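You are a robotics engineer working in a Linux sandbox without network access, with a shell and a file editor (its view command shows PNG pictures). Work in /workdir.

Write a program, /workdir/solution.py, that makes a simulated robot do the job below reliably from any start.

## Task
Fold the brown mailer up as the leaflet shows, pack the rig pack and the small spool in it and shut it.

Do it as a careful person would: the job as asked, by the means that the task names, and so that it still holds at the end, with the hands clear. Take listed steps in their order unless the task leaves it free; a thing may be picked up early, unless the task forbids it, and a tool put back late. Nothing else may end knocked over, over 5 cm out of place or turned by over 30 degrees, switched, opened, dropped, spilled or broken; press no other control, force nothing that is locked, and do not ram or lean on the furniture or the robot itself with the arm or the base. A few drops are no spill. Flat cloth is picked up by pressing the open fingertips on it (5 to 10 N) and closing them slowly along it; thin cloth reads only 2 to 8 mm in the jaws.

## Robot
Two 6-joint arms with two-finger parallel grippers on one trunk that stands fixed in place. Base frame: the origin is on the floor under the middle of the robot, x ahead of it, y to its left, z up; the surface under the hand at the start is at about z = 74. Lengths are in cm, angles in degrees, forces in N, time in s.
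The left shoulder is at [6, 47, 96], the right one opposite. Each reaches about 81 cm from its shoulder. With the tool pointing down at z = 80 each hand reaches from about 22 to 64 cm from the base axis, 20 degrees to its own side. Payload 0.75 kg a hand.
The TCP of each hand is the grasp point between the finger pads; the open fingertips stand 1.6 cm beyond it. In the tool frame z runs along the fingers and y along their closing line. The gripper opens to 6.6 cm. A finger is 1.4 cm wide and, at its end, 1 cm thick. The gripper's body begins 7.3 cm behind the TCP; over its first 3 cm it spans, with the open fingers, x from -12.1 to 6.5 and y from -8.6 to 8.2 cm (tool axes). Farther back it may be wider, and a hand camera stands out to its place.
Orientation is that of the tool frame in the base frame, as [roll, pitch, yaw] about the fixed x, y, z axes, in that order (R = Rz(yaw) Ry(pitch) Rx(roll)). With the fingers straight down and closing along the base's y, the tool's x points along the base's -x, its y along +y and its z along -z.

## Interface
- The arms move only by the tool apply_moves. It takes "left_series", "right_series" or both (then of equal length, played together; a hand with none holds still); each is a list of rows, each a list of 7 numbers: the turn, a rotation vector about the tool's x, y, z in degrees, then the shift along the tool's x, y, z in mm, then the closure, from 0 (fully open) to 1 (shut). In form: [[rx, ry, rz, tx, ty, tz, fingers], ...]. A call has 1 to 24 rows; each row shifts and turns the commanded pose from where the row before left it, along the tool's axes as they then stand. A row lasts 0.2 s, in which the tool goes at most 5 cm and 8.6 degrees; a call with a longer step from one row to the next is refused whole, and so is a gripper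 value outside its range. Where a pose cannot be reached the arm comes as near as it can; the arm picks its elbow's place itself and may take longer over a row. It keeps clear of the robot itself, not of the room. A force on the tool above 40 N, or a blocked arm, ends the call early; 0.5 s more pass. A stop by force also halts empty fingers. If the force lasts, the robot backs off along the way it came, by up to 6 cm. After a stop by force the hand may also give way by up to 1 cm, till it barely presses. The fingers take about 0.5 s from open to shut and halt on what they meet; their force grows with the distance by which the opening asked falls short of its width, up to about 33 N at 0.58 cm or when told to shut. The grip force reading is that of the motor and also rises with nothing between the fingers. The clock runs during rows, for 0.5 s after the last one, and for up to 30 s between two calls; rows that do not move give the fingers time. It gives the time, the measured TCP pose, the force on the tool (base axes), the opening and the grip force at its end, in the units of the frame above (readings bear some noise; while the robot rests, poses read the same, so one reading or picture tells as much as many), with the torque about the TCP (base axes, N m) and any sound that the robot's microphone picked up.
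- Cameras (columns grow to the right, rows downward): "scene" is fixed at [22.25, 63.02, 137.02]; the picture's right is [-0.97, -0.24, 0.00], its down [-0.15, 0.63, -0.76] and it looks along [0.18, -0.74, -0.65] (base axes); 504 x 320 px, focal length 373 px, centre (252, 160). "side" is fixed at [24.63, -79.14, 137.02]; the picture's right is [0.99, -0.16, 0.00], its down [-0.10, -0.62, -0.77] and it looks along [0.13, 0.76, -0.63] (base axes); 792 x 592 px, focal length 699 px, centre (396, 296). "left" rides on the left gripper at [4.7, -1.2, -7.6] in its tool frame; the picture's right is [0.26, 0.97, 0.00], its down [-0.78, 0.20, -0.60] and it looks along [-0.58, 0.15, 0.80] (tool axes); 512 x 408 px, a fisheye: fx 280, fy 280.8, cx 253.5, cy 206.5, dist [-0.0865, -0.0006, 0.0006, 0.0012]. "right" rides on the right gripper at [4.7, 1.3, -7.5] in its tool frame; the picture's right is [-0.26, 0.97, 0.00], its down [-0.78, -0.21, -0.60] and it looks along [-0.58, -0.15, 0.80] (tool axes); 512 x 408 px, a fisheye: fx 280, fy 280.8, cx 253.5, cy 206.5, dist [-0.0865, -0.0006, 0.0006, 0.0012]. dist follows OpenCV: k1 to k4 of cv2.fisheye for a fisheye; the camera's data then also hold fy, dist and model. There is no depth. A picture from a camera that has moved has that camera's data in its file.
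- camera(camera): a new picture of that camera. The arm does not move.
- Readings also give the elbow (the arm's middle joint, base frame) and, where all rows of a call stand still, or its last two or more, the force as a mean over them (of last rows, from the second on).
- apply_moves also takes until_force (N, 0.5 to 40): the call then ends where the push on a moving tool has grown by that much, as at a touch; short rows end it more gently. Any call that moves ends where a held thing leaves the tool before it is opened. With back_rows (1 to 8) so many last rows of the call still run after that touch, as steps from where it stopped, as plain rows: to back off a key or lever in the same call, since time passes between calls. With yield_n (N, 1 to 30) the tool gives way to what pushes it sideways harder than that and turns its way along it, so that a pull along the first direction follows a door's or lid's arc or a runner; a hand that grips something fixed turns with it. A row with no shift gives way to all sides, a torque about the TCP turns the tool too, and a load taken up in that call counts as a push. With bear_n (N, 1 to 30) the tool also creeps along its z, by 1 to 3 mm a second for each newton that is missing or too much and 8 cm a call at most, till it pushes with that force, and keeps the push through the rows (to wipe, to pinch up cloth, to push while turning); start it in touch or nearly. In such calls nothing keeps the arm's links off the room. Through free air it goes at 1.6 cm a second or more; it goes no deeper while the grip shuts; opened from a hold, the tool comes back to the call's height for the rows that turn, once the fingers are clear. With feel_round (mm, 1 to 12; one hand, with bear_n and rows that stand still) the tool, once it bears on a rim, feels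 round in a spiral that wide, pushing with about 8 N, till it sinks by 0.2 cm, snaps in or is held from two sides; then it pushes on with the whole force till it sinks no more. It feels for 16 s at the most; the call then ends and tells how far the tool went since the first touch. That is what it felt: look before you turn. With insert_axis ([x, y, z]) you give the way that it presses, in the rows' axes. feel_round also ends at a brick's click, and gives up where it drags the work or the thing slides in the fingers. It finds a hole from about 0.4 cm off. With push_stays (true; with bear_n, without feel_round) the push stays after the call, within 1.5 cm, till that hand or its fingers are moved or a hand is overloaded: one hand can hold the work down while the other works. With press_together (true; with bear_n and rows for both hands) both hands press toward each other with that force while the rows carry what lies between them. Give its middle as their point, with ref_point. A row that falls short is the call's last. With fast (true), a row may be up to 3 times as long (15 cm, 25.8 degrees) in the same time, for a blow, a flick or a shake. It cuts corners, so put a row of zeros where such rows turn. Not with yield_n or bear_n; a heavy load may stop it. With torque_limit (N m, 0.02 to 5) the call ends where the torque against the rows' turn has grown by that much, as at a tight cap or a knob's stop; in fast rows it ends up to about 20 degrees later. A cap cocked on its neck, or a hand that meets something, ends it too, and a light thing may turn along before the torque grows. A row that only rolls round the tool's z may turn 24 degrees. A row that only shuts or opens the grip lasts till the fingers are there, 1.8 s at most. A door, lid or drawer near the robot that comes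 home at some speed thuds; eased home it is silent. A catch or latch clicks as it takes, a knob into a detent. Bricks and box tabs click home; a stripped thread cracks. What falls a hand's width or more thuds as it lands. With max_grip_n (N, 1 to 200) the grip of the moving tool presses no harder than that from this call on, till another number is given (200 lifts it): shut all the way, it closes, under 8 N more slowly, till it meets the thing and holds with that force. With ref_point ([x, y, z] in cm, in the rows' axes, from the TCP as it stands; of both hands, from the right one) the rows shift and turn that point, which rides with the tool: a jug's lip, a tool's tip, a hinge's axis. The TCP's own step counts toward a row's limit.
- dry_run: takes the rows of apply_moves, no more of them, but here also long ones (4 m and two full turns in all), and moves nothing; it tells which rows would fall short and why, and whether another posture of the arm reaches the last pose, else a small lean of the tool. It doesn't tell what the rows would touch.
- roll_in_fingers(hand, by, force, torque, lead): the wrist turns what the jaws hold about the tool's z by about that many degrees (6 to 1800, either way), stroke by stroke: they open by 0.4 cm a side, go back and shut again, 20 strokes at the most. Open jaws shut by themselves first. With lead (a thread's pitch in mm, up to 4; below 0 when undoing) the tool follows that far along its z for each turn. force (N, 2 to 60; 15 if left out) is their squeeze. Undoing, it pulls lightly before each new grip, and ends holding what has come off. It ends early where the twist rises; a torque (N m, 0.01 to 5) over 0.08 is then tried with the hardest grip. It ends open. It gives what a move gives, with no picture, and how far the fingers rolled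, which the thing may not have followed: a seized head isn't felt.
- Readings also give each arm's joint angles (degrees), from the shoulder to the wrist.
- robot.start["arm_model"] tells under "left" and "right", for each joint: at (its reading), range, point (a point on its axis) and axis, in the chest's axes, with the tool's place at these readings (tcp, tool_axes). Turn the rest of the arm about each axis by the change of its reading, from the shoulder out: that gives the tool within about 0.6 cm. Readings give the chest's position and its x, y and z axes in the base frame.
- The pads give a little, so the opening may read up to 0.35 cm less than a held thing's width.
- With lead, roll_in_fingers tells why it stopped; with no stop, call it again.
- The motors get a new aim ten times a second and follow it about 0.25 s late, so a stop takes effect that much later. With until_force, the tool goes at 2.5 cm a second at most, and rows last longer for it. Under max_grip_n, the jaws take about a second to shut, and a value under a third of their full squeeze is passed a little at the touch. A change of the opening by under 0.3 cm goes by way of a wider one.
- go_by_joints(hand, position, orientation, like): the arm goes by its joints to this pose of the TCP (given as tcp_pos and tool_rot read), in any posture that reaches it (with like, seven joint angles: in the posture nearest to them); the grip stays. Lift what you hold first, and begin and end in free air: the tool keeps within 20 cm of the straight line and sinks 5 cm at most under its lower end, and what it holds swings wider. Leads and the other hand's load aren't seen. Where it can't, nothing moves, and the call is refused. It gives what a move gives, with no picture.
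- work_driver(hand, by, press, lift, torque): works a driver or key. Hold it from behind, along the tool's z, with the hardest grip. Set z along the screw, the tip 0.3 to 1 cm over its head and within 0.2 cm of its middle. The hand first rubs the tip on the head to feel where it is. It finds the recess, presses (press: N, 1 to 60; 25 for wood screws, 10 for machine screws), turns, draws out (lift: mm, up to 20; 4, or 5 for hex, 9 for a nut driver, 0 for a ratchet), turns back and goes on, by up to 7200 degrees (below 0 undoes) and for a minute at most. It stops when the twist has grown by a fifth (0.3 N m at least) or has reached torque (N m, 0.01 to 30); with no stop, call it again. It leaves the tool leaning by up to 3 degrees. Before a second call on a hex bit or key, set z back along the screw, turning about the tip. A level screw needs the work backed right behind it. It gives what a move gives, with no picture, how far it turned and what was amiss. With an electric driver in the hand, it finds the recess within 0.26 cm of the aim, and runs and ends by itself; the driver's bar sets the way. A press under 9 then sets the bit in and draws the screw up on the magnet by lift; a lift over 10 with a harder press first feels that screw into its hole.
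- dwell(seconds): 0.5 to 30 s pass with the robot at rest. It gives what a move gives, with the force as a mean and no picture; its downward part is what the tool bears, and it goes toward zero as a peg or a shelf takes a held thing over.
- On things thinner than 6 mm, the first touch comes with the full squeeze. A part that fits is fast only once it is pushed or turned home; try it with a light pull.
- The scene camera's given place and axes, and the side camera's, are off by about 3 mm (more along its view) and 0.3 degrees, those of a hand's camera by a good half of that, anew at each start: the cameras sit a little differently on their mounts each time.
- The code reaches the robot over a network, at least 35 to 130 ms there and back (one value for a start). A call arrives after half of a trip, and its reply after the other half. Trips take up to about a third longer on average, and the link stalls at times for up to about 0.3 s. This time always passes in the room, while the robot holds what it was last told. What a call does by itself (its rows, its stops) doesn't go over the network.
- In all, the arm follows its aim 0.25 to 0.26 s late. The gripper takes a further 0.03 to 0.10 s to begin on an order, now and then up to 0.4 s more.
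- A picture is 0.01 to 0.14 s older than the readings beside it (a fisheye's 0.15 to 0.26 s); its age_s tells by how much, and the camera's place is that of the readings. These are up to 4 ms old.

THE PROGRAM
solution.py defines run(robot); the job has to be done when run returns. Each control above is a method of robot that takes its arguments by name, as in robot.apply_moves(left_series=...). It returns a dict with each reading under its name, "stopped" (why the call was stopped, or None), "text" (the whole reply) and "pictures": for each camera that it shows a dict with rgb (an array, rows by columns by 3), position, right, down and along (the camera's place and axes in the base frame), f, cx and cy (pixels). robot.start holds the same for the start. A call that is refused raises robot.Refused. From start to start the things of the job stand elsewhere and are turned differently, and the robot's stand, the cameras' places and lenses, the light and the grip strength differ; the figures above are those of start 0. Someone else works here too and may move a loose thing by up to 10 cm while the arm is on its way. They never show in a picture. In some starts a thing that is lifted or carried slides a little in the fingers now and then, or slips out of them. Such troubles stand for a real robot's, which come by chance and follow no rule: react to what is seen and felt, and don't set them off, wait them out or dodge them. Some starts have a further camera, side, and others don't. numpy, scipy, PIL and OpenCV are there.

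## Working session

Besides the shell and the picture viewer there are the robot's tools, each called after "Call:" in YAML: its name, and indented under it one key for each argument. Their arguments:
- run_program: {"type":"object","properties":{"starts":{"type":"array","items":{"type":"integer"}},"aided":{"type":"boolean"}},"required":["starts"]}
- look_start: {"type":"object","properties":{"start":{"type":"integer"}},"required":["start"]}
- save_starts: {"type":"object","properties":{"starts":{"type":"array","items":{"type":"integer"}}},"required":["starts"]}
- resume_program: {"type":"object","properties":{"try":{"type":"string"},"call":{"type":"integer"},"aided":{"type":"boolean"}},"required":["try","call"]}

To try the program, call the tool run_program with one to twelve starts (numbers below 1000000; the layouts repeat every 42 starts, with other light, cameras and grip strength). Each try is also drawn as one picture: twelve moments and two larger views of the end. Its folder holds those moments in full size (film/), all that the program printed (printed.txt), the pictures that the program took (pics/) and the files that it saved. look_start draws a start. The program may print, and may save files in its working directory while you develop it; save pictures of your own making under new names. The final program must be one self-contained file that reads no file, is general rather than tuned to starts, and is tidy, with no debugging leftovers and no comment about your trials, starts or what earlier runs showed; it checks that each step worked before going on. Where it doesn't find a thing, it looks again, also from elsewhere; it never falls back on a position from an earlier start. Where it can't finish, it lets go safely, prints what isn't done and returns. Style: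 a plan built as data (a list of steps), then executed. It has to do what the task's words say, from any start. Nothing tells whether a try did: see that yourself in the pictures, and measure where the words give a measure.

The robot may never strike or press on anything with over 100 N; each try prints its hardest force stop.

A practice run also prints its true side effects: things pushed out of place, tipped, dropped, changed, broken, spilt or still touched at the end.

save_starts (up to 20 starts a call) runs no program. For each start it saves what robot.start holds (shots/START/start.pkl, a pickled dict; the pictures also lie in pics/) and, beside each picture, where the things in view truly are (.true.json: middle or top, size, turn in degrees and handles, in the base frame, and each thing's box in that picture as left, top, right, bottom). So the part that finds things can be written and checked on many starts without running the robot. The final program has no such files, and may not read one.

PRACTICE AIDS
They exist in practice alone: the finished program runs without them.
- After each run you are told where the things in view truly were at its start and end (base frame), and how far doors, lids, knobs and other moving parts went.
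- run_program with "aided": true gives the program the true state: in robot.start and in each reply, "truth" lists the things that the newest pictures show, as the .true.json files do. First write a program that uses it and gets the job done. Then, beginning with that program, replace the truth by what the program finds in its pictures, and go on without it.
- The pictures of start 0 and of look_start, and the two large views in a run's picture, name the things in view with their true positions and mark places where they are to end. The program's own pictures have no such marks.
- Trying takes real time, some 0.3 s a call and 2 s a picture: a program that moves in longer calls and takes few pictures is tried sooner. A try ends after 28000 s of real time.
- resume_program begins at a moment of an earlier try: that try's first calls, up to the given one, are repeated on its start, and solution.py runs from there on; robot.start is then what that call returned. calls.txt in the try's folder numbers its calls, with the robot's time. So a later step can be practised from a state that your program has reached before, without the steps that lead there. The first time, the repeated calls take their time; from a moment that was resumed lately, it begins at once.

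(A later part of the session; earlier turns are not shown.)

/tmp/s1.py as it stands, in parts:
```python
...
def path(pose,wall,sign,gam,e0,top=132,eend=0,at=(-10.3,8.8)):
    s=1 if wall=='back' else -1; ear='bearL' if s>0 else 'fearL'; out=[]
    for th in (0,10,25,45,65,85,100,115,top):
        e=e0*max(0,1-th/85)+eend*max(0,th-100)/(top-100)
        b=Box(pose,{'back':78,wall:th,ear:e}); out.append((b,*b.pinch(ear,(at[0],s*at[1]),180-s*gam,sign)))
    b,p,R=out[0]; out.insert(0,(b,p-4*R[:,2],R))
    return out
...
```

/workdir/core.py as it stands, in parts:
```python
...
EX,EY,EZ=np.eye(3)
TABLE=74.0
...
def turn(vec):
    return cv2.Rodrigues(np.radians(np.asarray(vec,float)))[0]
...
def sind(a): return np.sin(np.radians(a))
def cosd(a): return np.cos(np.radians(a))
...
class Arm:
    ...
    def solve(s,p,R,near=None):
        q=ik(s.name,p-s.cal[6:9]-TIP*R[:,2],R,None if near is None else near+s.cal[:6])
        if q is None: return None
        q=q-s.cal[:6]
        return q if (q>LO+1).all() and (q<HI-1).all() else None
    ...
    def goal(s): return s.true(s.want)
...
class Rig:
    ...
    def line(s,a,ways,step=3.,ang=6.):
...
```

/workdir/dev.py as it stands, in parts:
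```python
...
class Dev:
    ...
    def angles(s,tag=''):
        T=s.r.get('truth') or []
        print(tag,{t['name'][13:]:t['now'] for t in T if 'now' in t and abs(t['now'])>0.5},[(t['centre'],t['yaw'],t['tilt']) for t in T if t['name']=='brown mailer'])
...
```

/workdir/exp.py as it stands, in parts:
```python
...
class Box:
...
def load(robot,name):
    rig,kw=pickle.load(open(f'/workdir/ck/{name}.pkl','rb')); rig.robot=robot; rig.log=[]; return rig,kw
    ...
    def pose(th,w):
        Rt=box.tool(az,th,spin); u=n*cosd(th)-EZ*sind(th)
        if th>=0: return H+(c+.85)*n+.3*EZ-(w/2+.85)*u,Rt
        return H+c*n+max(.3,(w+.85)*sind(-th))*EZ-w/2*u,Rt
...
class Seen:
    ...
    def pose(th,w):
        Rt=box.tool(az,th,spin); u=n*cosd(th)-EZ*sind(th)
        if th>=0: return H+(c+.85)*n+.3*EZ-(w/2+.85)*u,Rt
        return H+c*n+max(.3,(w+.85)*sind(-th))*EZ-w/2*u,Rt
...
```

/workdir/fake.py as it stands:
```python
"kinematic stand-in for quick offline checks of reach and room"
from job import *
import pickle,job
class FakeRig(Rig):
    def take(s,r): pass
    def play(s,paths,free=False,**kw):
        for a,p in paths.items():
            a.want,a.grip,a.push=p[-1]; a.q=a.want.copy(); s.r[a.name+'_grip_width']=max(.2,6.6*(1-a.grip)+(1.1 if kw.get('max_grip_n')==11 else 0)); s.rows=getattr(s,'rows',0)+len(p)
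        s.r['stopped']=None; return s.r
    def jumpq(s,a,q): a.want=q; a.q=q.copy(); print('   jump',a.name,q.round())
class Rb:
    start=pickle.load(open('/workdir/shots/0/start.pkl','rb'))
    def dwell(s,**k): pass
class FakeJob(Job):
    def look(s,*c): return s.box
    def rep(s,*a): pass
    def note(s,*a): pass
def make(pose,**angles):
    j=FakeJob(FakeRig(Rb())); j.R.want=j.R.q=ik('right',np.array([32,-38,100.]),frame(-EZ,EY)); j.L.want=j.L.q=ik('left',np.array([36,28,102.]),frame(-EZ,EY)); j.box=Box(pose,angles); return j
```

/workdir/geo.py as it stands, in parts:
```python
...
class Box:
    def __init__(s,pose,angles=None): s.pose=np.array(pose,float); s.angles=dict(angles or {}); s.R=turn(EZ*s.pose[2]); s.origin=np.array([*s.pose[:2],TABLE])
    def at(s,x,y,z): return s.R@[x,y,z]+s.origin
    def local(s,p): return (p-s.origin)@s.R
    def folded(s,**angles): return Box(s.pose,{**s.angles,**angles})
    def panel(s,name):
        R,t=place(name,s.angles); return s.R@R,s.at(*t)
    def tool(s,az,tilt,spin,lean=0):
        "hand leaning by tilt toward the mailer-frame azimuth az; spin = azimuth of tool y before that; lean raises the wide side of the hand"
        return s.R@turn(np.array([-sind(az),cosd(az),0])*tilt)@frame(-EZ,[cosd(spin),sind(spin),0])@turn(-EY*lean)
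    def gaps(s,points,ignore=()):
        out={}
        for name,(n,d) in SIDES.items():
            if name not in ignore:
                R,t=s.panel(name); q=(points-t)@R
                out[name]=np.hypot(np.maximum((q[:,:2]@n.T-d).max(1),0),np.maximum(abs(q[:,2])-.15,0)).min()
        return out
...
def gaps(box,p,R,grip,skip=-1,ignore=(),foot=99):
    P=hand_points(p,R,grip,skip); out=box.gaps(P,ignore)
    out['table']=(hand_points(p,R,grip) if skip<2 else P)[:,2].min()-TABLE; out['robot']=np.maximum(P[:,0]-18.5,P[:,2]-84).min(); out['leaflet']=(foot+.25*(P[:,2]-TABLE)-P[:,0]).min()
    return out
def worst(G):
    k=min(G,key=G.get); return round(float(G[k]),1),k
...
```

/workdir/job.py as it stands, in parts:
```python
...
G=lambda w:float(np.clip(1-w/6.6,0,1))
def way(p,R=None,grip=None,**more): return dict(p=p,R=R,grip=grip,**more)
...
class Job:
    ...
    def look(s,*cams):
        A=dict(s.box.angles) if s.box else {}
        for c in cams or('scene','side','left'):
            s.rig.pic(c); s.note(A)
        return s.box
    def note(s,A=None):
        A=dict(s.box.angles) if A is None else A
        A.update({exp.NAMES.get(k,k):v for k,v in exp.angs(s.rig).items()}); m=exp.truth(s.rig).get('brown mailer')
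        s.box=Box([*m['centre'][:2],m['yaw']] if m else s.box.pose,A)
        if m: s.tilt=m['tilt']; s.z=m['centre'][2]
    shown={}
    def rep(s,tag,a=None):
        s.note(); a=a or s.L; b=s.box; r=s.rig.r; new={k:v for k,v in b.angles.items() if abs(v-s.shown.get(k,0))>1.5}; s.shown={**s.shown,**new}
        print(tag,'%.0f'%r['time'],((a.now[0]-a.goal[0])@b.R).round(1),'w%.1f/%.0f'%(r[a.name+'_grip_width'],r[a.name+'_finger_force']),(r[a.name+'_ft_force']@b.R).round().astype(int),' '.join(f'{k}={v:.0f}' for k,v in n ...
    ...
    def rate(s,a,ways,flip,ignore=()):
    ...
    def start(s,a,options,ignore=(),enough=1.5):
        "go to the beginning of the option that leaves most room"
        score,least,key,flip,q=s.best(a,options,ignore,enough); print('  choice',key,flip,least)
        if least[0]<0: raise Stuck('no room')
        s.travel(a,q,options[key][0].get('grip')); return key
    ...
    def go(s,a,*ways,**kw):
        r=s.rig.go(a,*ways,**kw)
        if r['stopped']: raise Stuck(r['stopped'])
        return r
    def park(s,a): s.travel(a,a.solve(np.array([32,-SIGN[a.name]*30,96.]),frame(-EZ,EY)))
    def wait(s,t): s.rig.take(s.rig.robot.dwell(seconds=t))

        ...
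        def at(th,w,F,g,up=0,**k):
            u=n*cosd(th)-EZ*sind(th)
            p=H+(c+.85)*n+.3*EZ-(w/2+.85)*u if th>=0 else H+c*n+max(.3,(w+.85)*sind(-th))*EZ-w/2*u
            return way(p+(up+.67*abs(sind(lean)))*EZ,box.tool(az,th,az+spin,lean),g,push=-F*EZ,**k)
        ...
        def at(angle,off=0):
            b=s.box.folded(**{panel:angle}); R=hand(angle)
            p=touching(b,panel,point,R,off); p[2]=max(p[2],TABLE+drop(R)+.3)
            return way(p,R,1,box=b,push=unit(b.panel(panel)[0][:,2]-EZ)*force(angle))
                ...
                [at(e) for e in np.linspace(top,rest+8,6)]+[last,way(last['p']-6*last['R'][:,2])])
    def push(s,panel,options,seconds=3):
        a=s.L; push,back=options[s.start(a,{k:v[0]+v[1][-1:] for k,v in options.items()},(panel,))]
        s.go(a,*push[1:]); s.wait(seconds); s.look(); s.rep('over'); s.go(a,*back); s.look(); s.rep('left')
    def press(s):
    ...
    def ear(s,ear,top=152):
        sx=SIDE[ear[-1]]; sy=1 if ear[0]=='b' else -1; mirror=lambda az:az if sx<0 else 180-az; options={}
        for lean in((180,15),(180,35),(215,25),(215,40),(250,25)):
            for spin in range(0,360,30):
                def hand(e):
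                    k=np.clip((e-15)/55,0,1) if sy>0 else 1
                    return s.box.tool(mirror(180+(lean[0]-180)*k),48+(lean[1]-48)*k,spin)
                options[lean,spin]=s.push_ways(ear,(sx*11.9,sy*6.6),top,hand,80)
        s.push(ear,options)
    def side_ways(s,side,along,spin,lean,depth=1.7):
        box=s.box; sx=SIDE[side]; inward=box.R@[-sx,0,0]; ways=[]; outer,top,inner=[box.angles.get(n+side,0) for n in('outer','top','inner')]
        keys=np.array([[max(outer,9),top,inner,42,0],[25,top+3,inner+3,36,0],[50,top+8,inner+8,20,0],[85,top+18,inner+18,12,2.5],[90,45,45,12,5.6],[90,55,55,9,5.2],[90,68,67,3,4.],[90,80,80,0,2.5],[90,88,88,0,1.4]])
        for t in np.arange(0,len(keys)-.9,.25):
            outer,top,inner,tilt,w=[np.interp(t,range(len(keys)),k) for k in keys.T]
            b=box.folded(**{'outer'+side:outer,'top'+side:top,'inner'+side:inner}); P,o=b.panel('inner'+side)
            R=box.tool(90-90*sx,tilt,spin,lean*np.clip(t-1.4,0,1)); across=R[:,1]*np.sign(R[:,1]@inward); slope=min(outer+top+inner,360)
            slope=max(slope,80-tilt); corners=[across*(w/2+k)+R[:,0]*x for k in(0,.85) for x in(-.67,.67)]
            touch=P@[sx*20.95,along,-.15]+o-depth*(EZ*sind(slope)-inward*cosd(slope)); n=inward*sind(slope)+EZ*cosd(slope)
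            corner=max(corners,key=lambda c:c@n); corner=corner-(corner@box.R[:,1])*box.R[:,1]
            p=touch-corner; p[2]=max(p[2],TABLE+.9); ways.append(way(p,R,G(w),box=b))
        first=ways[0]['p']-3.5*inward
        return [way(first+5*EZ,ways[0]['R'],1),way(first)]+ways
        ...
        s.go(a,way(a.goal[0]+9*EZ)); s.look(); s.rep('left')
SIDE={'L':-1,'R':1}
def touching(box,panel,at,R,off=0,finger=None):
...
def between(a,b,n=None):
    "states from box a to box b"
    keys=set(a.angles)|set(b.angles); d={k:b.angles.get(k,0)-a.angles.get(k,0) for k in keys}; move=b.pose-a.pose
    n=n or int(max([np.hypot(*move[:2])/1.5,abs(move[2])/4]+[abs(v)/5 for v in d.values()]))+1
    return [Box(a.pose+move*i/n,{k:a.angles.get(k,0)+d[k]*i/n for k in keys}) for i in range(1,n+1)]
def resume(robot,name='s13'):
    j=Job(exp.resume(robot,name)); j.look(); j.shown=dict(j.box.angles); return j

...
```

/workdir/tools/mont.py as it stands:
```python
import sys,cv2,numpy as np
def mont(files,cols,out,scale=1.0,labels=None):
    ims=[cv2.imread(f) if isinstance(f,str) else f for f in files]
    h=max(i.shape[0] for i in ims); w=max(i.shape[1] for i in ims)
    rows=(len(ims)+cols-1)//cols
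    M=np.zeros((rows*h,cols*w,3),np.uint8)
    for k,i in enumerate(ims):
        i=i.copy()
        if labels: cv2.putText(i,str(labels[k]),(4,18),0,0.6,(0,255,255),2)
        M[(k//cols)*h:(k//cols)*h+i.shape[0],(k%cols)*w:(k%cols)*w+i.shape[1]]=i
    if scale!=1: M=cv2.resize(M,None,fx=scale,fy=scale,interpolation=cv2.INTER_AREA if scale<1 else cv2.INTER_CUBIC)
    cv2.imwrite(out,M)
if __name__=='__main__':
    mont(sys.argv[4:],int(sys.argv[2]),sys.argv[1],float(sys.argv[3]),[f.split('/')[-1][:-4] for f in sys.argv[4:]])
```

View /workdir/view/a.png

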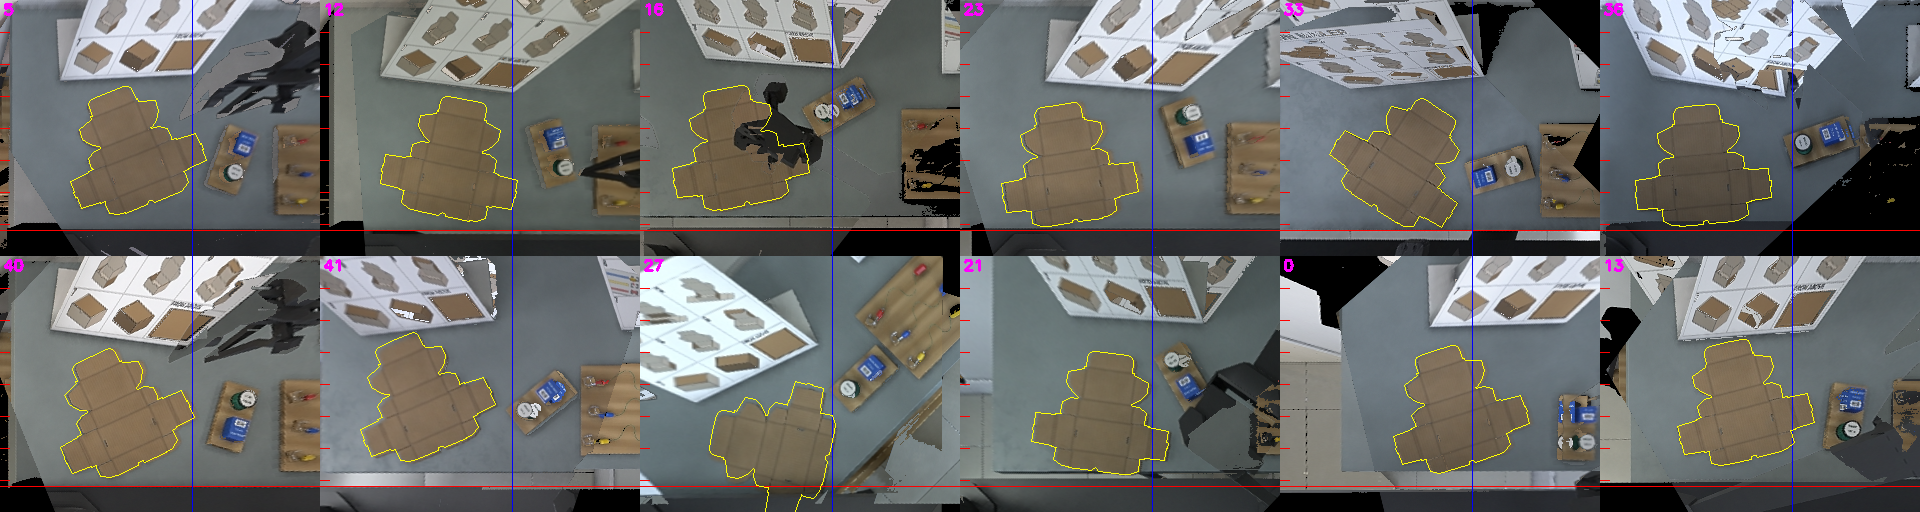

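```bash
cd /workdir && python - <<'E'
s=open('geo.py').read()
s=s.replace("def __init__(s,pose,angles=None): s.pose=np.array(pose,float); s.angles=dict(angles or {}); s.R=turn(EZ*s.pose[2]); s.origin=np.array([*s.pose[:2],TABLE])",
"""def __init__(s,pose,angles=None):
        s.pose=np.array(pose,float); s.angles=dict(angles or {}); yaw=turn(EZ*s.pose[2]); tip=s.angles.get('tip',0)
        s.R=yaw@turn(-EY*tip); s.up=s.R[:,2]; s.origin=np.array([*s.pose[:2],TABLE])+(s.R-yaw)[:,0]*8.98*np.sign(tip)""")
open('geo.py','w').write(s)
s=open('job.py').read()
s=s.replace("if m: s.tilt=m['tilt']; s.z=m['centre'][2]","if m: s.tilt=m['tilt']; s.z=m['centre'][2]\n        if m and A.get('tip'): s.box=s.box.folded(tip=np.degrees(np.arcsin(max(s.z-74.13,.01)/8.98)))")
s=s.replace("""    def push(s,panel,options,seconds=3):
        a=s.L; push""","""    def push(s,panel,options,seconds=3,a=None):
        a=a or s.L; push""").replace("s.wait(seconds); s.look(); s.rep('over'); s.go(a,*back); s.look(); s.rep('left')","s.wait(seconds); s.rep('over',a); s.go(a,*back); s.look(a.name); s.rep('left',a)")
s=s.replace("        s.push(ear,options)\n","        s.push(ear,options,a=s.L if sx<0 else s.R)\n")
a=s.index("    def side_ways("); b=s.index("SIDE={'L'")
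s=s[:a]+'''    def wall_grip(s,box,side,along,spin,lean,w=1.,z=1.):
        sx=SIDE[side]; return box.at(sx*(8.98-w/2),along,z),box.tool(0,0,spin,lean)
    def side_ways(s,side,along,spin,lean,boxes,depth=1.7):
        """boxes: the box at the scoop and once the outer wall is up"""
        sx=SIDE[side]; ways=[]; outer,top,inner=[s.box.angles.get(n+side,0) for n in('outer','top','inner')]
        keys=np.array([[max(outer,2),top,inner,42,0],[25,top+3,inner+3,36,0],[50,top+8,inner+8,20,0],[85,top+18,inner+18,12,2.5],[90,45,45,12,5.6],[90,55,55,9,5.2],[90,68,67,3,4.]])
        level=[boxes[0]]+between(*boxes,8)
        for i,t in enumerate(np.arange(0,len(keys)-.9,.25)):
            outer,top,inner,tilt,w=[np.interp(t,range(len(keys)),k) for k in keys.T]; box=level[np.clip(i-4,0,8)]; inward=-sx*box.R[:,0]
            b=box.folded(**{'outer'+side:outer,'top'+side:top,'inner'+side:inner}); P,o=b.panel('inner'+side)
            R=box.tool(90-90*sx,tilt+box.angles.get('tip',0),spin,lean*np.clip(t-1.4,0,1)); across=R[:,1]*np.sign(R[:,1]@inward)
            slope=max(outer+top+inner,80-tilt-box.angles.get('tip',0)); corners=[across*(w/2+k)+R[:,0]*x for k in(0,.85) for x in(-.67,.67)]
            touch=P@[sx*20.95,along,-.15]+o-depth*(box.up*sind(slope)-inward*cosd(slope)); n=inward*sind(slope)+box.up*cosd(slope)
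            corner=max(corners,key=lambda c:c@n); corner=corner-(corner@box.R[:,1])*box.R[:,1]
            p=touch-corner; p[2]=max(p[2],TABLE+.9); ways.append(way(p,R,G(w),box=b,under=box))
        first=ways[0]['p']+3.5*sx*boxes[0].R[:,0]
        return [way(first+5*EZ,ways[0]['R'],1),way(first)]+ways+[way(*s.wall_grip(box,side,along,spin,lean,3.8),G(3.8),box=b,under=box,rows=3)]
    def take_wall(s):
        a=s.L; box=s.box; options={}
        for along,lean in((-.4,8),(-1,14),(-1,0)):
            p,R=s.wall_grip(box,'L',along,180,lean); options[along,180,lean]=[way(p+7.5*EZ,R,G(3.4)),way(p,R,G(3.4))]
        s.held=s.start(a,options,('outerL','topL','innerL','fearL','bearL')); s.go(a,options[s.held][1]); s.go(a,dict(grip=1,rows=4),max_grip_n=200); s.rep('took')
    def shift(s,*boxes):
        states=sum((between(u,v) for u,v in zip((s.box,)+boxes,boxes)),[])
        s.go(s.L,*[way(*s.wall_grip(b,'L',*s.held),1) for b in states]); s.box=boxes[-1]; s.look('left'); s.rep('shifted')
    def second(s,pose):
        a=s.R; boxes=s.box,Box(pose,s.box.angles).folded(tip=0)
        options={(along,spin,lean):s.side_ways('R',along,spin,lean,boxes) for along in(-.4,-1.1) for spin in(180,0) for lean in(0,8,14,20,-10,-20)}
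        key=s.start(a,{k:v[::2]+v[-1:] for k,v in options.items()},('outerR','topR','innerR')); ways=options[key]
        s.go(a,*ways[1:3]); s.rep('under',a)
        for lo,hi in((3,11),(11,19),(19,99)):
            s.rig.play({a:s.rig.line(a,[dict(w,step=9) for w in ways[lo:hi]],ang=20),s.L:s.rig.line(s.L,[way(*s.wall_grip(w['under'],'L',*s.held),1,step=9) for w in ways[lo:hi]],ang=20)})
            s.box=ways[lo:hi][-1]['under']; s.look('right'); s.rep(f'side {hi}',a)
        s.go(a,way(*s.wall_grip(s.box,'R',*key,3),1,rows=4),max_grip_n=200); s.rep('squeeze',a)
        s.go(a,way(*s.wall_grip(s.box,'R',*key,1),1,rows=2)); s.rep('centred',a)
        s.go(a,dict(grip=G(3),rows=3)); s.go(a,way(a.goal[0]+7.5*EZ)); s.look('right'); s.rep('left',a)
        s.seat(a,'R',key)
    def seat(s,a,side,key):
        p,R=s.wall_grip(s.box,side,*key,1.05,6.15)
        s.go(a,way(p+2*EZ,R,1),way(p+.5*EZ,R,1),way(p,push=-28*EZ,rows=4),dict(rows=3)); s.rep('seated',a); s.go(a,way(p+.3*EZ,push=0*EZ,rows=2),way(p+5*EZ)); s.look(); s.rep('left',a)
'''+s[b:]
open('job.py','w').write(s)
E
cat > /tmp/t2.py <<'E'
import sys; sys.path.insert(0,'/workdir')
from fake import *
for C,D in (((34,14,-110),(33,11,-112)),((34,14,-100),(33,11,-100)),((36,14,-120),(35,11,-120)),((32,14,-90),(31,12,-90))):
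    print('==',C,D)
    j=make((35,17,-107),front=86,back=89,lid=-38,fearL=90,bearL=90,outerL=90,topL=90,innerL=90,fearR=-13,wingR=15)
    j.rig.jumpq=lambda a,q:(setattr(a,'want',q),setattr(a,'q',q.copy()))
    try:
        j.take_wall(); j.shift(j.box.folded(tip=10),Box(C,j.box.angles).folded(tip=10)); j.ear('bearR'); j.box=j.box.folded(bearR=88); j.ear('fearR'); j.box=j.box.folded(fearR=85); j.second(D)
    except Exception as e: print('FAIL',repr(e))
E
time python /tmp/t2.py
```

```text
== (34, 14, -110) (33, 11, -112)
  choice (-1, 180, 14) False (1.3, 'front')
[(0.0, 'lid', ((180, 15), 180), False), (0.0, 'wingR', ((180, 35), 180), False), (0.0, 'wingR', ((215, 25), 180), False), (0.0, 'lid', ((180, 15), 210), False), (0.0, 'lid', ((180, 35), 210), False)]
  choice ((215, 25), 120) False (np.float64(0.2), 'joints')
  choice ((215, 25), 120) False (0.7, 'robot')
[]
  choice (-0.4, 180, 0) False (np.float64(-6.3), 'joints')
FAIL Stuck('no room')
== (34, 14, -100) (33, 11, -100)
  choice (-1, 180, 14) False (1.3, 'front')
  choice ((215, 25), 120) False (1.2, 'wingR')
  choice ((180, 15), 120) False (np.float64(0.9), 'joints')
  choice (-0.4, 180, 14) True (np.float64(1.0), 'joints')
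FAIL RuntimeError('right out of reach [30.42 -4.02 81.77]')
== (36, 14, -120) (35, 11, -120)
  choice (-1, 180, 14) False (1.3, 'front')
[(-9.0, 'reach', ((250, 25), 0), False), (-9.0, 'reach', ((250, 25), 0), True), (-9.0, 'reach', ((250, 25), 30), False), (-9.0, 'reach', ((250, 25), 30), True), (-9.0, 'reach', ((250, 25), 60), False)]
  choice ((180, 15), 0) False (np.float64(-6.0), 'joints')
FAIL Stuck('no room')
== (32, 14, -90) (31, 12, -90)
  choice (-1, 180, 14) False (1.3, 'front')
  choice ((215, 25), 120) False (1.2, 'wingR')
  choice ((180, 15), 120) False (np.float64(1.5), 'joints')
  choice (-0.4, 180, 14) False (1.4, 'fearR')
real	1m11.124s
user	1m9.275s
sys	0m0.294s
```

```bash
cd /workdir && cat > solution.py <<'E'
import sys; sys.path.insert(0,'/workdir')
from job import *
def run(robot):
    j=resume(robot); j.foot=62
    try:
        j.park(j.R); j.take_wall(); j.shift(j.box.folded(tip=10),Box((32,13,-90),j.box.angles).folded(tip=10)); j.look(); print(j.box.angles['tip'])
        j.ear('bearR'); j.ear('fearR'); print('CALL',j.rig.calls); j.second((31,11,-90))
    except Stuck as e: print('STUCK',e); j.look()
E
```

```text
(no output)
```

Call:
resume_program:
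  try: "062_start13"
  call: 269
  aided: true

```text
start 13: the program ran to its end; ended at 455 s after 43 calls; force stops 0; side effects: post box left dust is still touched; post box left side is still touched; post box left inner is still touched; picture: runs/063_start13/film.png
truly, at the start (base frame, cm): brown mailer middle [37.4, 14.4, 74.1], turned -76.0 degrees; rig pack middle [43.8, -16.5, 75.7], turned -98.0 degrees; brown mailer inside top [37.7, 14.5, 74.3], turned -76.0 degrees; small spool middle [34.6, -15.1, 75.7], turned -98.0 degrees; order board middle [39.3, -15.8, 74.4], turned -98.0 degrees; brown mailer right inner wall middle [41.8, -3.2, 74.1], turned to -0.0 degrees (shut 90.0, open 0.0); brown mailer right wall top middle [41.0, -0.2, 74.1], turned to -0.0 degrees (shut 90.0, open 0.0); brown mailer right front ear middle [32.3, 2.0, 74.1], turned to -0.0 degrees (shut 90.0, open 0.0); brown mailer right outer wall middle [40.2, 3.0, 74.1], turned to -0.0 degrees (shut 90.0, open 0.0); brown mailer right back ear middle [47.7, 5.9, 74.1], turned to 0.0 degrees (shut 90.0, open 0.0); brown mailer front wall middle [29.6, 12.4, 74.1], turned to 0.0 degrees (shut 90.0, open 0.0); brown mailer left front ear middle [27.1, 22.8, 74.1], turned to -0.0 degrees (shut 90.0, open 0.0); brown mailer left outer wall middle [34.5, 25.8, 74.1], turned to -0.0 degrees (shut 90.0, open 0.0); brown mailer back wall middle [45.2, 16.3, 74.1], turned to -0.0 degrees (shut 90.0, open 0.0); yellow beaded hook middle [27.7, -35.8, 75.6], turned -82.0 degrees; brown mailer left wall top middle [33.7, 28.9, 74.1], turned to -0.0 degrees (shut 90.0, open 0.0)
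truly, at the end (base frame, cm): brown mailer middle [31.3, 11.1, 74.3], turned -90.0 degrees; rig pack middle [43.8, -16.5, 75.7], turned -98.0 degrees; brown mailer inside top [31.7, 11.1, 74.4], turned -90.0 degrees; small spool middle [34.6, -15.1, 75.7], turned -98.0 degrees; brown mailer left outer wall middle [31.3, 19.9, 77.4], turned to 89.7 degrees (shut 90.0, open 0.0); brown mailer left inner wall middle [31.3, 19.2, 77.4], turned to 89.3 degrees (shut 90.0, open 0.0); brown mailer left wall top middle [31.3, 19.5, 80.2], turned to 91.2 degrees (shut 90.0, open 0.0); brown mailer front wall middle [26.2, 11.0, 77.2], turned to 91.3 degrees (shut 90.0, open 0.0); brown mailer right front ear middle [28.5, 2.2, 76.9], turned to 81.1 degrees (shut 90.0, open 0.0); brown mailer right lid wing middle [39.8, 1.2, 84.0], turned to 14.8 degrees (shut 90.0, open 0.0); brown mailer right back ear middle [34.4, 2.2, 77.0], turned to 80.8 degrees (shut 90.0, open 0.0); brown mailer back wall middle [36.6, 11.1, 77.2], turned to 86.6 degrees (shut 90.0, open 0.0); brown mailer left lid wing middle [40.2, 20.8, 83.9], turned to 0.2 degrees (shut 90.0, open 0.0); brown mailer right outer wall middle [31.3, -0.7, 74.2], turned to 1.0 degrees (shut 90.0, open 0.0); brown mailer lid middle [40.2, 11.0, 83.7], turned to -39.4 degrees (shut 90.0, open 0.0); brown mailer right wall top middle [31.3, -3.9, 74.2], turned to -0.4 degrees (shut 90.0, open 0.0)
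truly, parts that move: brown mailer right inner wall turns from 90 (shut) to 0 (open) degrees: -0 at the start, -0 to 19.1 on the way, 19.1 at the end; brown mailer right wall top turns from 90 (shut) to 0 (open) degrees: -0 at the start, -0.6 to 5.3 on the way, -0.4 at the end; brown mailer right front ear turns from 90 (shut) to 0 (open) degrees: -0 at the start, -13.2 to 148.4 on the way, 81.1 at the end; brown mailer right outer wall turns from 90 (shut) to 0 (open) degrees: -0 at the start, -4.5 to 1.2 on the way, 1 at the end; brown mailer right back ear turns from 90 (shut) to 0 (open) degrees: 0 at the start, -0.1 to 155.4 on the way, 80.8 at the end; brown mailer front wall turns from 90 (shut) to 0 (open) degrees: 0 at the start, 0 to 91.4 on the way, 91.3 at the end; brown mailer left front ear turns from 90 (shut) to 0 (open) degrees: -0 at the start, -0 to 90 on the way, 89.5 at the end; brown mailer left outer wall turns from 90 (shut) to 0 (open) degrees: -0 at the start, -0 to 90.4 on the way, 89.7 at the end
  choice (-1, 180, 0) False (np.float64(5.7), 'joints')
took 382 [-0.1  0.1 -0.1] w0.9/20 [0 1 4] front=86 back=90 [  35.2   17.3 -107. ] TILT 4
shifted 384 [ 0.1  0.2 -0.1] w0.9/21 [ 1  3 -3] tip=12 [ 32.2  13.2 -90. ] TILT 10
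12.019262972080735
  choice ((215, 40), 240) False (1.1, 'wingR')
over 404 [-0.   0.2  0. ] w0.0/16 [ 5 -1  0] bearR=155 [ 32.1  13.3 -89. ] TILT 10
left 406 [-0.1  0.1 -0.1] w0.0/16 [-3  1 -1] bearR=89 [ 32.2  13.2 -89. ] TILT 10
  choice ((180, 35), 240) False (1.5, 'front')
over 429 [0.  0.4 0.1] w0.0/17 [ 5 -1 -1] fearR=148 tip=15 [ 31.9  13.2 -91. ] TILT 10
left 431 [-0.1  0.  -0. ] w0.0/17 [-4  3  1] fearR=85 front=84 [ 32.   13.1 -90. ] TILT 10
CALL 25
  choice (-0.4, 180, 14) False (1.4, 'fearR')
under 438 [ 0.7  0.6 -0.5] w0.0/16 [13 -2  0] topR=5 innerR=6 outerR=-4 [ 32.4  13.7 -89. ] TILT 10
side 11 440 [-0.1 -0.  -0. ] w0.0/16 [ 3 -2  0] topR=-1 tip=9 innerR=19 outerR=-1 bearL=89 [ 31.5  12.2 -90. ] TILT 8
side 19 442 [ 0.1 -0.1  0. ] w5.6/0 [ 3 -1  1] tip=0 innerR=1 [ 31.  11. -90.] TILT 4
side 99 446 [-0.3  0.4  1.2] w3.8/0 [17 -6 10] innerR=19 [ 31.4  11.5 -90. ] TILT 4
squeeze 447 [-0.1  0.1  1. ] w0.5/21 [17 -7 12] fearR=105 outerR=1 [ 31.5  11.6 -90. ] TILT 3
centred 448 [-0.1  0.3  0.4] w0.3/21 [1 1 2] fearR=93 front=90 back=87 bearR=85 [ 31.5  11.6 -90. ] TILT 1
left 450 [-0.2 -0.2  0. ] w3.0/0 [ 0  0 -1] fearR=85 bearR=81 [ 31.3  11.2 -90. ] TILT 1
seated 453 [ 0.6 -0.3 -1.1] w0.0/16 [ 1  1 15] fearR=81 front=91 [ 31.3  11.1 -90. ] TILT 1
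left 454 [-0.2 -0.2 -0.1] w0.0/16 [ 1  0 -1] lid=-39 [ 31.3  11.1 -90. ] TILT 1
```

```bash
cd /workdir && python - <<'E'
s=open('geo.py').read()
s=s.replace("np.array([*s.pose[:2],TABLE])+(s.R","np.array([*s.pose[:2],TABLE+s.angles.get('lift',0)])+(s.R")
open('geo.py','w').write(s)
s=open('job.py').read()
s=s.replace("\n        if m and A.get('tip'): s.box=s.box.folded(tip=np.degrees(np.arcsin(max(s.z-74.13,.01)/8.98)))","")
s=s.replace("keys=np.array([[max(outer,2),top,inner,42,0],[25","keys=np.array([[-10 if sx>0 else 9,top,inner,42,0],[25")
s+='''
def mark(j,name):
    import pickle
    pickle.dump(j,open(f'/workdir/ck/{name}.pkl','wb')); print('MARK',name,j.rig.calls)
def restore(robot,name):
    import pickle
    j=pickle.load(open(f'/workdir/ck/{name}.pkl','rb')); j.rig.robot=robot; j.rig.log=[]; return j
'''
open('job.py','w').write(s)
E
cat > solution.py <<'E'
import sys; sys.path.insert(0,'/workdir')
from job import *
def run(robot):
    j=resume(robot); j.foot=62; j.rig.calls+=269
    j.box=j.box.folded(front=86,back=89,lid=-38,wingR=15,fearL=90,bearL=90,outerL=90,topL=90,innerL=90); j.note()
    try:
        j.park(j.R); j.take_wall(); j.shift(j.box.folded(tip=10),Box((32,13,-90),j.box.angles).folded(tip=10)); print(j.z)
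        j.ear('bearR'); j.ear('fearR'); mark(j,'ears2'); j.second((31,11,-90))
        j.go(j.L,dict(grip=G(3),rows=3)); j.go(j.L,way(j.L.goal[0]+8*EZ)); j.park(j.R); j.look(); j.rep('done'); mark(j,'sides')
    except Stuck as e: print('STUCK',e); j.look()
E
```

```text
(no output)
```

Call:
resume_program:
  try: "062_start13"
  call: 269
  aided: true

```text
start 13: the program ran to its end; ended at 470 s after 47 calls; force stops 0; side effects: none; picture: runs/064_start13/film.png
truly, at the start (base frame, cm): brown mailer middle [37.4, 14.4, 74.1], turned -76.0 degrees; rig pack middle [43.8, -16.5, 75.7], turned -98.0 degrees; brown mailer inside top [37.7, 14.5, 74.3], turned -76.0 degrees; small spool middle [34.6, -15.1, 75.7], turned -98.0 degrees; order board middle [39.3, -15.8, 74.4], turned -98.0 degrees; brown mailer right inner wall middle [41.8, -3.2, 74.1], turned to -0.0 degrees (shut 90.0, open 0.0); brown mailer right wall top middle [41.0, -0.2, 74.1], turned to -0.0 degrees (shut 90.0, open 0.0); brown mailer right front ear middle [32.3, 2.0, 74.1], turned to -0.0 degrees (shut 90.0, open 0.0); brown mailer right outer wall middle [40.2, 3.0, 74.1], turned to -0.0 degrees (shut 90.0, open 0.0); brown mailer right back ear middle [47.7, 5.9, 74.1], turned to 0.0 degrees (shut 90.0, open 0.0); brown mailer front wall middle [29.6, 12.4, 74.1], turned to 0.0 degrees (shut 90.0, open 0.0); brown mailer left front ear middle [27.1, 22.8, 74.1], turned to -0.0 degrees (shut 90.0, open 0.0); brown mailer left outer wall middle [34.5, 25.8, 74.1], turned to -0.0 degrees (shut 90.0, open 0.0); brown mailer back wall middle [45.2, 16.3, 74.1], turned to -0.0 degrees (shut 90.0, open 0.0); yellow beaded hook middle [27.7, -35.8, 75.6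], turned -82.0 degrees; brown mailer left wall top middle [33.7, 28.9, 74.1], turned to -0.0 degrees (shut 90.0, open 0.0)
truly, at the end (base frame, cm): brown mailer middle [30.8, 11.1, 74.1], turned -89.0 degrees; rig pack middle [43.8, -16.5, 75.7], turned -98.0 degrees; brown mailer inside top [31.2, 11.1, 74.3], turned -89.0 degrees; small spool middle [34.6, -15.1, 75.7], turned -98.0 degrees; brown mailer left wall top middle [30.8, 19.7, 79.9], turned to 92.0 degrees (shut 90.0, open 0.0); brown mailer left inner wall middle [30.8, 19.3, 77.1], turned to 87.3 degrees (shut 90.0, open 0.0); brown mailer left outer wall middle [30.7, 20.0, 77.1], turned to 89.5 degrees (shut 90.0, open 0.0); brown mailer left front ear middle [27.8, 19.6, 77.0], turned to 89.4 degrees (shut 90.0, open 0.0); brown mailer left lid wing middle [38.9, 21.0, 84.0], turned to 0.3 degrees (shut 90.0, open 0.0); brown mailer front wall middle [25.6, 11.1, 77.0], turned to 88.3 degrees (shut 90.0, open 0.0); brown mailer lid middle [39.0, 11.2, 84.0], turned to -35.8 degrees (shut 90.0, open 0.0); brown mailer back wall middle [36.0, 11.2, 77.1], turned to 89.4 degrees (shut 90.0, open 0.0); brown mailer tuck flap middle [43.5, 11.2, 90.0], turned to -1.3 degrees (shut 90.0, open 0.0); brown mailer right front ear middle [27.9, 2.5, 77.0], turned to 87.8 degrees (shut 90.0, open 0.0); brown mailer right back ear middle [33.8, 2.5, 76.9], turned to 86.7 degrees (shut 90.0, open 0.0); brown mailer right inner wall middle [30.9, 0.0, 80.9], turned to 32.2 degrees (shut 90.0, open 0.0)
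truly, parts that move: brown mailer right inner wall turns from 90 (shut) to 0 (open) degrees: -0 at the start, -0 to 62.2 on the way, 32.2 at the end; brown mailer right wall top turns from 90 (shut) to 0 (open) degrees: -0 at the start, -0 to 99.4 on the way, 56.2 at the end; brown mailer right front ear turns from 90 (shut) to 0 (open) degrees: -0 at the start, -13.2 to 153.3 on the way, 87.8 at the end; brown mailer right outer wall turns from 90 (shut) to 0 (open) degrees: -0 at the start, -0.5 to 90.5 on the way, 42.8 at the end; brown mailer right back ear turns from 90 (shut) to 0 (open) degrees: 0 at the start, 0 to 151.7 on the way, 86.7 at the end; brown mailer front wall turns from 90 (shut) to 0 (open) degrees: 0 at the start, 0 to 90.2 on the way, 88.3 at the end; brown mailer left front ear turns from 90 (shut) to 0 (open) degrees: -0 at the start, -0 to 90.1 on the way, 89.4 at the end; brown mailer left outer wall turns from 90 (shut) to 0 (open) degrees: -0 at the start, -0 to 90.4 on the way, 89.5 at the end
  choice (-1, 180, 14) False (1.3, 'front')
took 382 [-0.2  0.1 -0. ] w0.9/21 [-2  1  8] front=86 back=90 lid=-36 [  35.3   17.5 -107. ] 
shifted 384 [0.1 0.3 0. ] w0.9/21 [ 1  3 -3] tip=10 [ 32.1  13.1 -90. ] TILT 10
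75.6
  choice ((250, 25), 150) False (np.float64(1.1), 'joints')
over 407 [0.1 0.1 0. ] w0.0/17 [ 6 -3  0] bearR=152 [ 32.1  13.3 -89. ] TILT 9
left 409 [ 0.   0.  -0.2] w0.0/16 [-4  2 -1] bearR=87 [ 32.   13.2 -89. ] TILT 9
  choice ((180, 15), 120) False (1.7, 'robot')
over 433 [ 0.   0.4 -0. ] w0.0/16 [ 6 -1 -1] fearR=153 front=90 [ 31.9  13.2 -91. ] TILT 9
left 436 [-0.1 -0.  -0.1] w0.0/16 [ 0 -1 -2] fearR=88 [ 31.9  13.2 -90. ] TILT 9
MARK ears2 291
  choice (-0.4, 180, 14) False (1.5, 'front')
under 446 [0.1 0.  0.1] w0.0/16 [ 2 -2  1]  [ 32.   13.1 -90. ] TILT 9
side 11 448 [ 0.1  0.  -0.1] w0.0/16 [ 4 -1 -1] topR=8 tip=5 outerR=51 innerR=7 [ 31.6  12.2 -90. ] TILT 5
side 19 450 [0.1 0.1 0.3] w5.6/0 [ 5 -1  3] topR=73 tip=0 bearR=90 fearR=90 outerR=90 innerR=12 [ 31.2  11.2 -89. ] 
side 99 454 [-0.6  0.6  2.4] w3.8/1 [23 -8 19] topR=99 innerL=86 innerR=36 topL=94 [ 31.5  11.7 -88. ] 
squeeze 456 [0.1 0.3 1.9] w2.2/22 [ 24 -12  22] innerR=59 [ 31.7  12.  -87. ] 
centred 456 [-0.6 -0.   1.9] w2.1/21 [ 4 -4 11] topR=97 bearR=92 fearR=92 innerR=62 [ 31.7  12.  -87. ] 
left 459 [-0.2 -0.2 -0.2] w3.0/0 [ 1  0 -1] topR=63 bearR=87 fearR=88 outerR=65 innerR=34 [ 30.8  11.1 -89. ] 
seated 462 [-0.2 -0.1  0.5] w0.0/16 [-3  2 29] topR=73 outerR=38 innerR=51 [ 30.8  11.1 -89. ] 
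left 463 [ 0. -0.  0.] w0.0/16 [ 0  0 -2] topR=56 innerR=32 [ 30.8  11.1 -89. ] 
done 470 [-0.   0.1  0.2] w3.0/0 [ 0  0 -2] topL=92 [ 30.8  11.1 -89. ] 
MARK sides 316
```

```bash
cd /workdir
cat > /tmp/t3.py <<'E'
import sys; sys.path.insert(0,'/workdir')
from fake import *
j=make((32,13,-90),front=86,back=89,lid=-36,fearL=90,bearL=90,outerL=90,topL=90,innerL=90,fearR=88,bearR=88,wingR=15,tip=10)
boxes=j.box,Box((31,11,-90),j.box.angles).folded(tip=0)
for held,z in (((-1,180,14),1),((0,180,26),1.),((.5,180,32),1.2),((0,180,36),2),((-1,180,30),2.5)):
    p,R=j.wall_grip(boxes[1],'L',*held,z=z); ways=[way(p,R,G(3.4))]
    print('L',held,z,j.rate(j.L,ways,False,('outerL','topL','innerL','fearL','bearL'))[0],worst(gaps(boxes[1],p,R,G(3),-1,('outerL','topL','innerL','fearL','bearL','base'))if 0 else {k:v for k,v in gaps(boxes[1],p,R,G(3),-1,('outerL','topL','innerL','fearL','bearL','base')).items() if k!='table'}))
    q=j.L.solve(p,R,j.L.want); j.L.want=q; j.L.grip=.86
    for key in ((-.4,180,8),(-.4,180,14),(0,0,0),(0,0,8),(0,0,-8)):
        w=j.side_ways('R',*key,boxes); print('   ',key,[j.rate(j.R,w[18::2]+w[-1:],f,('outerR','topR','innerR'))[0] for f in(0,1)])
E
python /tmp/t3.py | sed 's/np.float64//g'
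```

```text
L (-1, 180, 14) 1 (0.3, 'front') (0.8, 'front')
    (-0.4, 180, 8) [(-1.0, 'arm'), ((-5.8), 'joints')]
    (-0.4, 180, 14) [(-0.9, 'arm'), (-0.9, 'arm')]
    (0, 0, 0) [(-1.1, 'arm'), ((-6.4), 'joints')]
    (0, 0, 8) [(-0.7, 'arm'), ((-5.0), 'joints')]
    (0, 0, -8) [(-1.1, 'arm'), ((-5.8), 'joints')]
L (0, 180, 26) 1.0 (0.0, 'front') (0.3, 'front')
    (-0.4, 180, 8) [(-0.5, 'arm'), ((-5.8), 'joints')]
    (-0.4, 180, 14) [(-1.1, 'arm'), (-1.1, 'arm')]
    (0, 0, 0) [(-1.0, 'arm'), ((-6.4), 'joints')]
    (0, 0, 8) [(0.0, 'lid'), ((-5.0), 'joints')]
    (0, 0, -8) [(-1.1, 'arm'), ((-5.8), 'joints')]
L (0.5, 180, 32) 1.2 (0.0, 'front') (0.2, 'front')
    (-0.4, 180, 8) [(0.0, 'arm'), ((-5.8), 'joints')]
    (-0.4, 180, 14) [(-0.9, 'arm'), (-0.9, 'arm')]
    (0, 0, 0) [(-0.6, 'arm'), ((-6.4), 'joints')]
    (0, 0, 8) [(0.0, 'lid'), ((-5.0), 'joints')]
    (0, 0, -8) [(-1.1, 'arm'), ((-5.8), 'joints')]
L (0, 180, 36) 2 (0.1, 'robot') (0.0, 'front')
    (-0.4, 180, 8) [(0.3, 'wingR'), ((-5.8), 'joints')]
    (-0.4, 180, 14) [(-0.4, 'arm'), (-0.4, 'arm')]
    (0, 0, 0) [(0.5, 'arm'), ((-6.4), 'joints')]
    (0, 0, 8) [(0.0, 'lid'), ((-5.0), 'joints')]
    (0, 0, -8) [(-0.8, 'arm'), ((-5.8), 'joints')]
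L (-1, 180, 30) 2.5 (-0.2, 'robot') (-0.2, 'robot')
    (-0.4, 180, 8) [(0.3, 'wingR'), ((-5.8), 'joints')]
    (-0.4, 180, 14) [(-0.3, 'arm'), (-0.3, 'arm')]
    (0, 0, 0) [(0.5, 'arm'), ((-6.4), 'joints')]
    (0, 0, 8) [(0.0, 'lid'), ((-5.0), 'joints')]
    (0, 0, -8) [(-0.7, 'arm'), ((-5.8), 'joints')]
```

```bash
cd /workdir && python - <<'E'
s=open('job.py').read()
s=s.replace("for lo,hi in((3,11),(11,19),(19,99)):\n            s.rig.play","for lo,hi in((3,11),(11,19)):\n            s.rig.play")
s=s.replace("""        s.go(a,way(*s.wall_grip(s.box,'R',*key,3),1,rows=4),max_grip_n=200); s.rep('squeeze',a)""",
"""        p,R=s.L.goal; s.go(s.L,dict(grip=G(3),rows=3),way(p-6.5*R[:,2]),way(p-8*R[:,2]-7*s.box.R[:,0])); s.rep('free',a)
        s.go(a,*ways[19:]); s.look('right'); s.rep('low',a)
        s.go(a,way(*s.wall_grip(s.box,'R',*key,3),1,rows=4),max_grip_n=200); s.rep('squeeze',a)""")
open('job.py','w').write(s)
E
cat > solution.py <<'E'
import sys; sys.path.insert(0,'/workdir')
from job import *
def run(robot):
    j=restore(robot,'ears2')
    try:
        j.second((31,11,-90))
        j.park(j.R); j.look(); j.rep('done'); mark(j,'sides')
    except Stuck as e: print('STUCK',e); j.look()
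E
```

```text
(no output)
```

Call:
resume_program:
  try: "064_start13"
  call: 291
  aided: true

```text
start 13: the program ran to its end; ended at 470 s after 24 calls; force stops 0; side effects: none; picture: runs/065_start13/film.png
truly, at the start (base frame, cm): brown mailer middle [37.4, 14.4, 74.1], turned -76.0 degrees; rig pack middle [43.8, -16.5, 75.7], turned -98.0 degrees; brown mailer inside top [37.7, 14.5, 74.3], turned -76.0 degrees; small spool middle [34.6, -15.1, 75.7], turned -98.0 degrees; order board middle [39.3, -15.8, 74.4], turned -98.0 degrees; brown mailer right inner wall middle [41.8, -3.2, 74.1], turned to -0.0 degrees (shut 90.0, open 0.0); brown mailer right wall top middle [41.0, -0.2, 74.1], turned to -0.0 degrees (shut 90.0, open 0.0); brown mailer right front ear middle [32.3, 2.0, 74.1], turned to -0.0 degrees (shut 90.0, open 0.0); brown mailer right outer wall middle [40.2, 3.0, 74.1], turned to -0.0 degrees (shut 90.0, open 0.0); brown mailer right back ear middle [47.7, 5.9, 74.1], turned to 0.0 degrees (shut 90.0, open 0.0); brown mailer front wall middle [29.6, 12.4, 74.1], turned to 0.0 degrees (shut 90.0, open 0.0); brown mailer left front ear middle [27.1, 22.8, 74.1], turned to -0.0 degrees (shut 90.0, open 0.0); brown mailer left outer wall middle [34.5, 25.8, 74.1], turned to -0.0 degrees (shut 90.0, open 0.0); brown mailer back wall middle [45.2, 16.3, 74.1], turned to -0.0 degrees (shut 90.0, open 0.0); yellow beaded hook middle [27.7, -35.8, 75.6], turned -82.0 degrees; brown mailer left wall top middle [33.7, 28.9, 74.1], turned to -0.0 degrees (shut 90.0, open 0.0)
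truly, at the end (base frame, cm): brown mailer middle [31.9, 12.9, 74.1], turned -89.0 degrees; rig pack middle [43.8, -16.5, 75.7], turned -98.0 degrees; brown mailer inside top [32.3, 12.9, 74.3], turned -89.0 degrees; small spool middle [34.6, -15.1, 75.7], turned -98.0 degrees; brown mailer left wall top middle [31.8, 21.4, 80.0], turned to 90.5 degrees (shut 90.0, open 0.0); brown mailer left front ear middle [28.8, 21.4, 77.0], turned to 89.4 degrees (shut 90.0, open 0.0); brown mailer left outer wall middle [31.8, 21.8, 77.1], turned to 89.5 degrees (shut 90.0, open 0.0); brown mailer left inner wall middle [31.8, 21.0, 77.1], turned to 88.8 degrees (shut 90.0, open 0.0); brown mailer left lid wing middle [39.9, 22.8, 84.0], turned to 0.3 degrees (shut 90.0, open 0.0); brown mailer front wall middle [26.7, 12.8, 77.0], turned to 88.5 degrees (shut 90.0, open 0.0); brown mailer back wall middle [37.1, 13.0, 77.1], turned to 89.1 degrees (shut 90.0, open 0.0); brown mailer lid middle [40.0, 13.0, 84.0], turned to -34.9 degrees (shut 90.0, open 0.0); brown mailer tuck flap middle [44.5, 13.1, 90.1], turned to -1.3 degrees (shut 90.0, open 0.0); brown mailer right wall top middle [32.0, 4.4, 80.1], turned to 69.8 degrees (shut 90.0, open 0.0); brown mailer right inner wall middle [32.0, 4.8, 77.4], turned to 108.7 degrees (shut 90.0, open 0.0); yellow beaded hook middle [27.7, -35.8, 75.6], turned -82.0 degrees
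truly, parts that move: brown mailer right inner wall turns from 90 (shut) to 0 (open) degrees: -0 at the start, -0 to 110.1 on the way, 108.7 at the end; brown mailer right wall top turns from 90 (shut) to 0 (open) degrees: -0 at the start, -0 to 98.5 on the way, 69.8 at the end; brown mailer right front ear turns from 90 (shut) to 0 (open) degrees: -0 at the start, -13.2 to 153.2 on the way, 89.5 at the end; brown mailer right outer wall turns from 90 (shut) to 0 (open) degrees: -0 at the start, -0.5 to 90.4 on the way, 89.8 at the end; brown mailer right back ear turns from 90 (shut) to 0 (open) degrees: 0 at the start, 0 to 151.1 on the way, 89.5 at the end; brown mailer front wall turns from 90 (shut) to 0 (open) degrees: 0 at the start, 0 to 90 on the way, 88.5 at the end; brown mailer left front ear turns from 90 (shut) to 0 (open) degrees: -0 at the start, -0 to 90 on the way, 89.4 at the end; brown mailer left outer wall turns from 90 (shut) to 0 (open) degrees: -0 at the start, -0 to 90.4 on the way, 89.5 at the end
  choice (-0.4, 180, 14) False (1.5, 'front')
under 446 [0.1 0.  0.1] w0.0/16 [ 2 -2  1]  [ 32.   13.1 -90. ] TILT 9
side 11 448 [ 0.1 -0.  -0.1] w0.0/16 [ 4 -2 -1] outerR=50 innerR=7 tip=5 topR=8 [ 31.6  12.2 -90. ] TILT 5
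side 19 450 [0.  0.1 0.3] w5.6/0 [ 5 -1  3] bearR=90 fearR=90 outerR=90 innerR=12 tip=0 topR=74 [ 31.3  11.2 -89. ] 
free 453 [-0.1  0.1  0.2] w5.6/0 [4 0 1]  [ 31.2  11.3 -89. ] 
low 456 [-0.1  0.2  0.5] w3.8/1 [ 5 -2  4] innerR=52 topR=98 [ 31.3  11.3 -89. ] 
squeeze 457 [-0.4 -0.1  0.4] w0.9/20 [-2 -1 14] innerR=110 topR=70 [ 31.6  12.7 -89. ] 
centred 458 [-0.2 -0.1  0.4] w0.9/21 [ 6 -3  4]  [ 31.9  13.  -89. ] 
left 461 [-0.   0.  -0.1] w3.0/0 [ 0  0 -2]  [ 31.9  12.9 -89. ] 
seated 464 [-0.  -0.   0.5] w0.0/17 [-3  2 28] innerR=108 [ 31.9  12.9 -89. ] 
left 465 [ 0.  -0.  -0.1] w0.0/16 [ 0  0 -3] lid=-35 [ 31.9  12.9 -89. ] 
done 470 [ 0.  -0.1 -0. ] w3.0/0 [1 1 0]  [ 31.9  12.9 -89. ] 
MARK sides 315
```

```bash
cd /workdir && P=runs/065_start13; ls $P/film $P/pics | grep png | tr '\n' ' '; sed -n '309,316p' $P/calls.txt
```

```text
00_372s.png 01_399s.png 02_399s.png 03_425s.png 04_425s.png 05_448s.png 06_448s.png 07_465s.png 08_465s.png 09_470s.png 10_470s.png 11_470s.png 341_right.png 347_right.png 349_right.png 352_right.png 357_right.png 360_scene.png 361_side.png 362_left.png 364_scene.png 365_side.png 366_left.png 309 465.0 s camera
310 465.1 s camera
311 465.2 s camera
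312 469.8 s apply_moves
313 469.9 s camera
314 470.0 s camera
315 470.1 s camera
```

```bash
cd /workdir && P=runs/065_start13/pics; python tools/mont.py view/a.png 2 1.2 $P/352_right.png $P/357_right.png $P/366_left.png $P/364_scene.png
```

```text
(no output)
```

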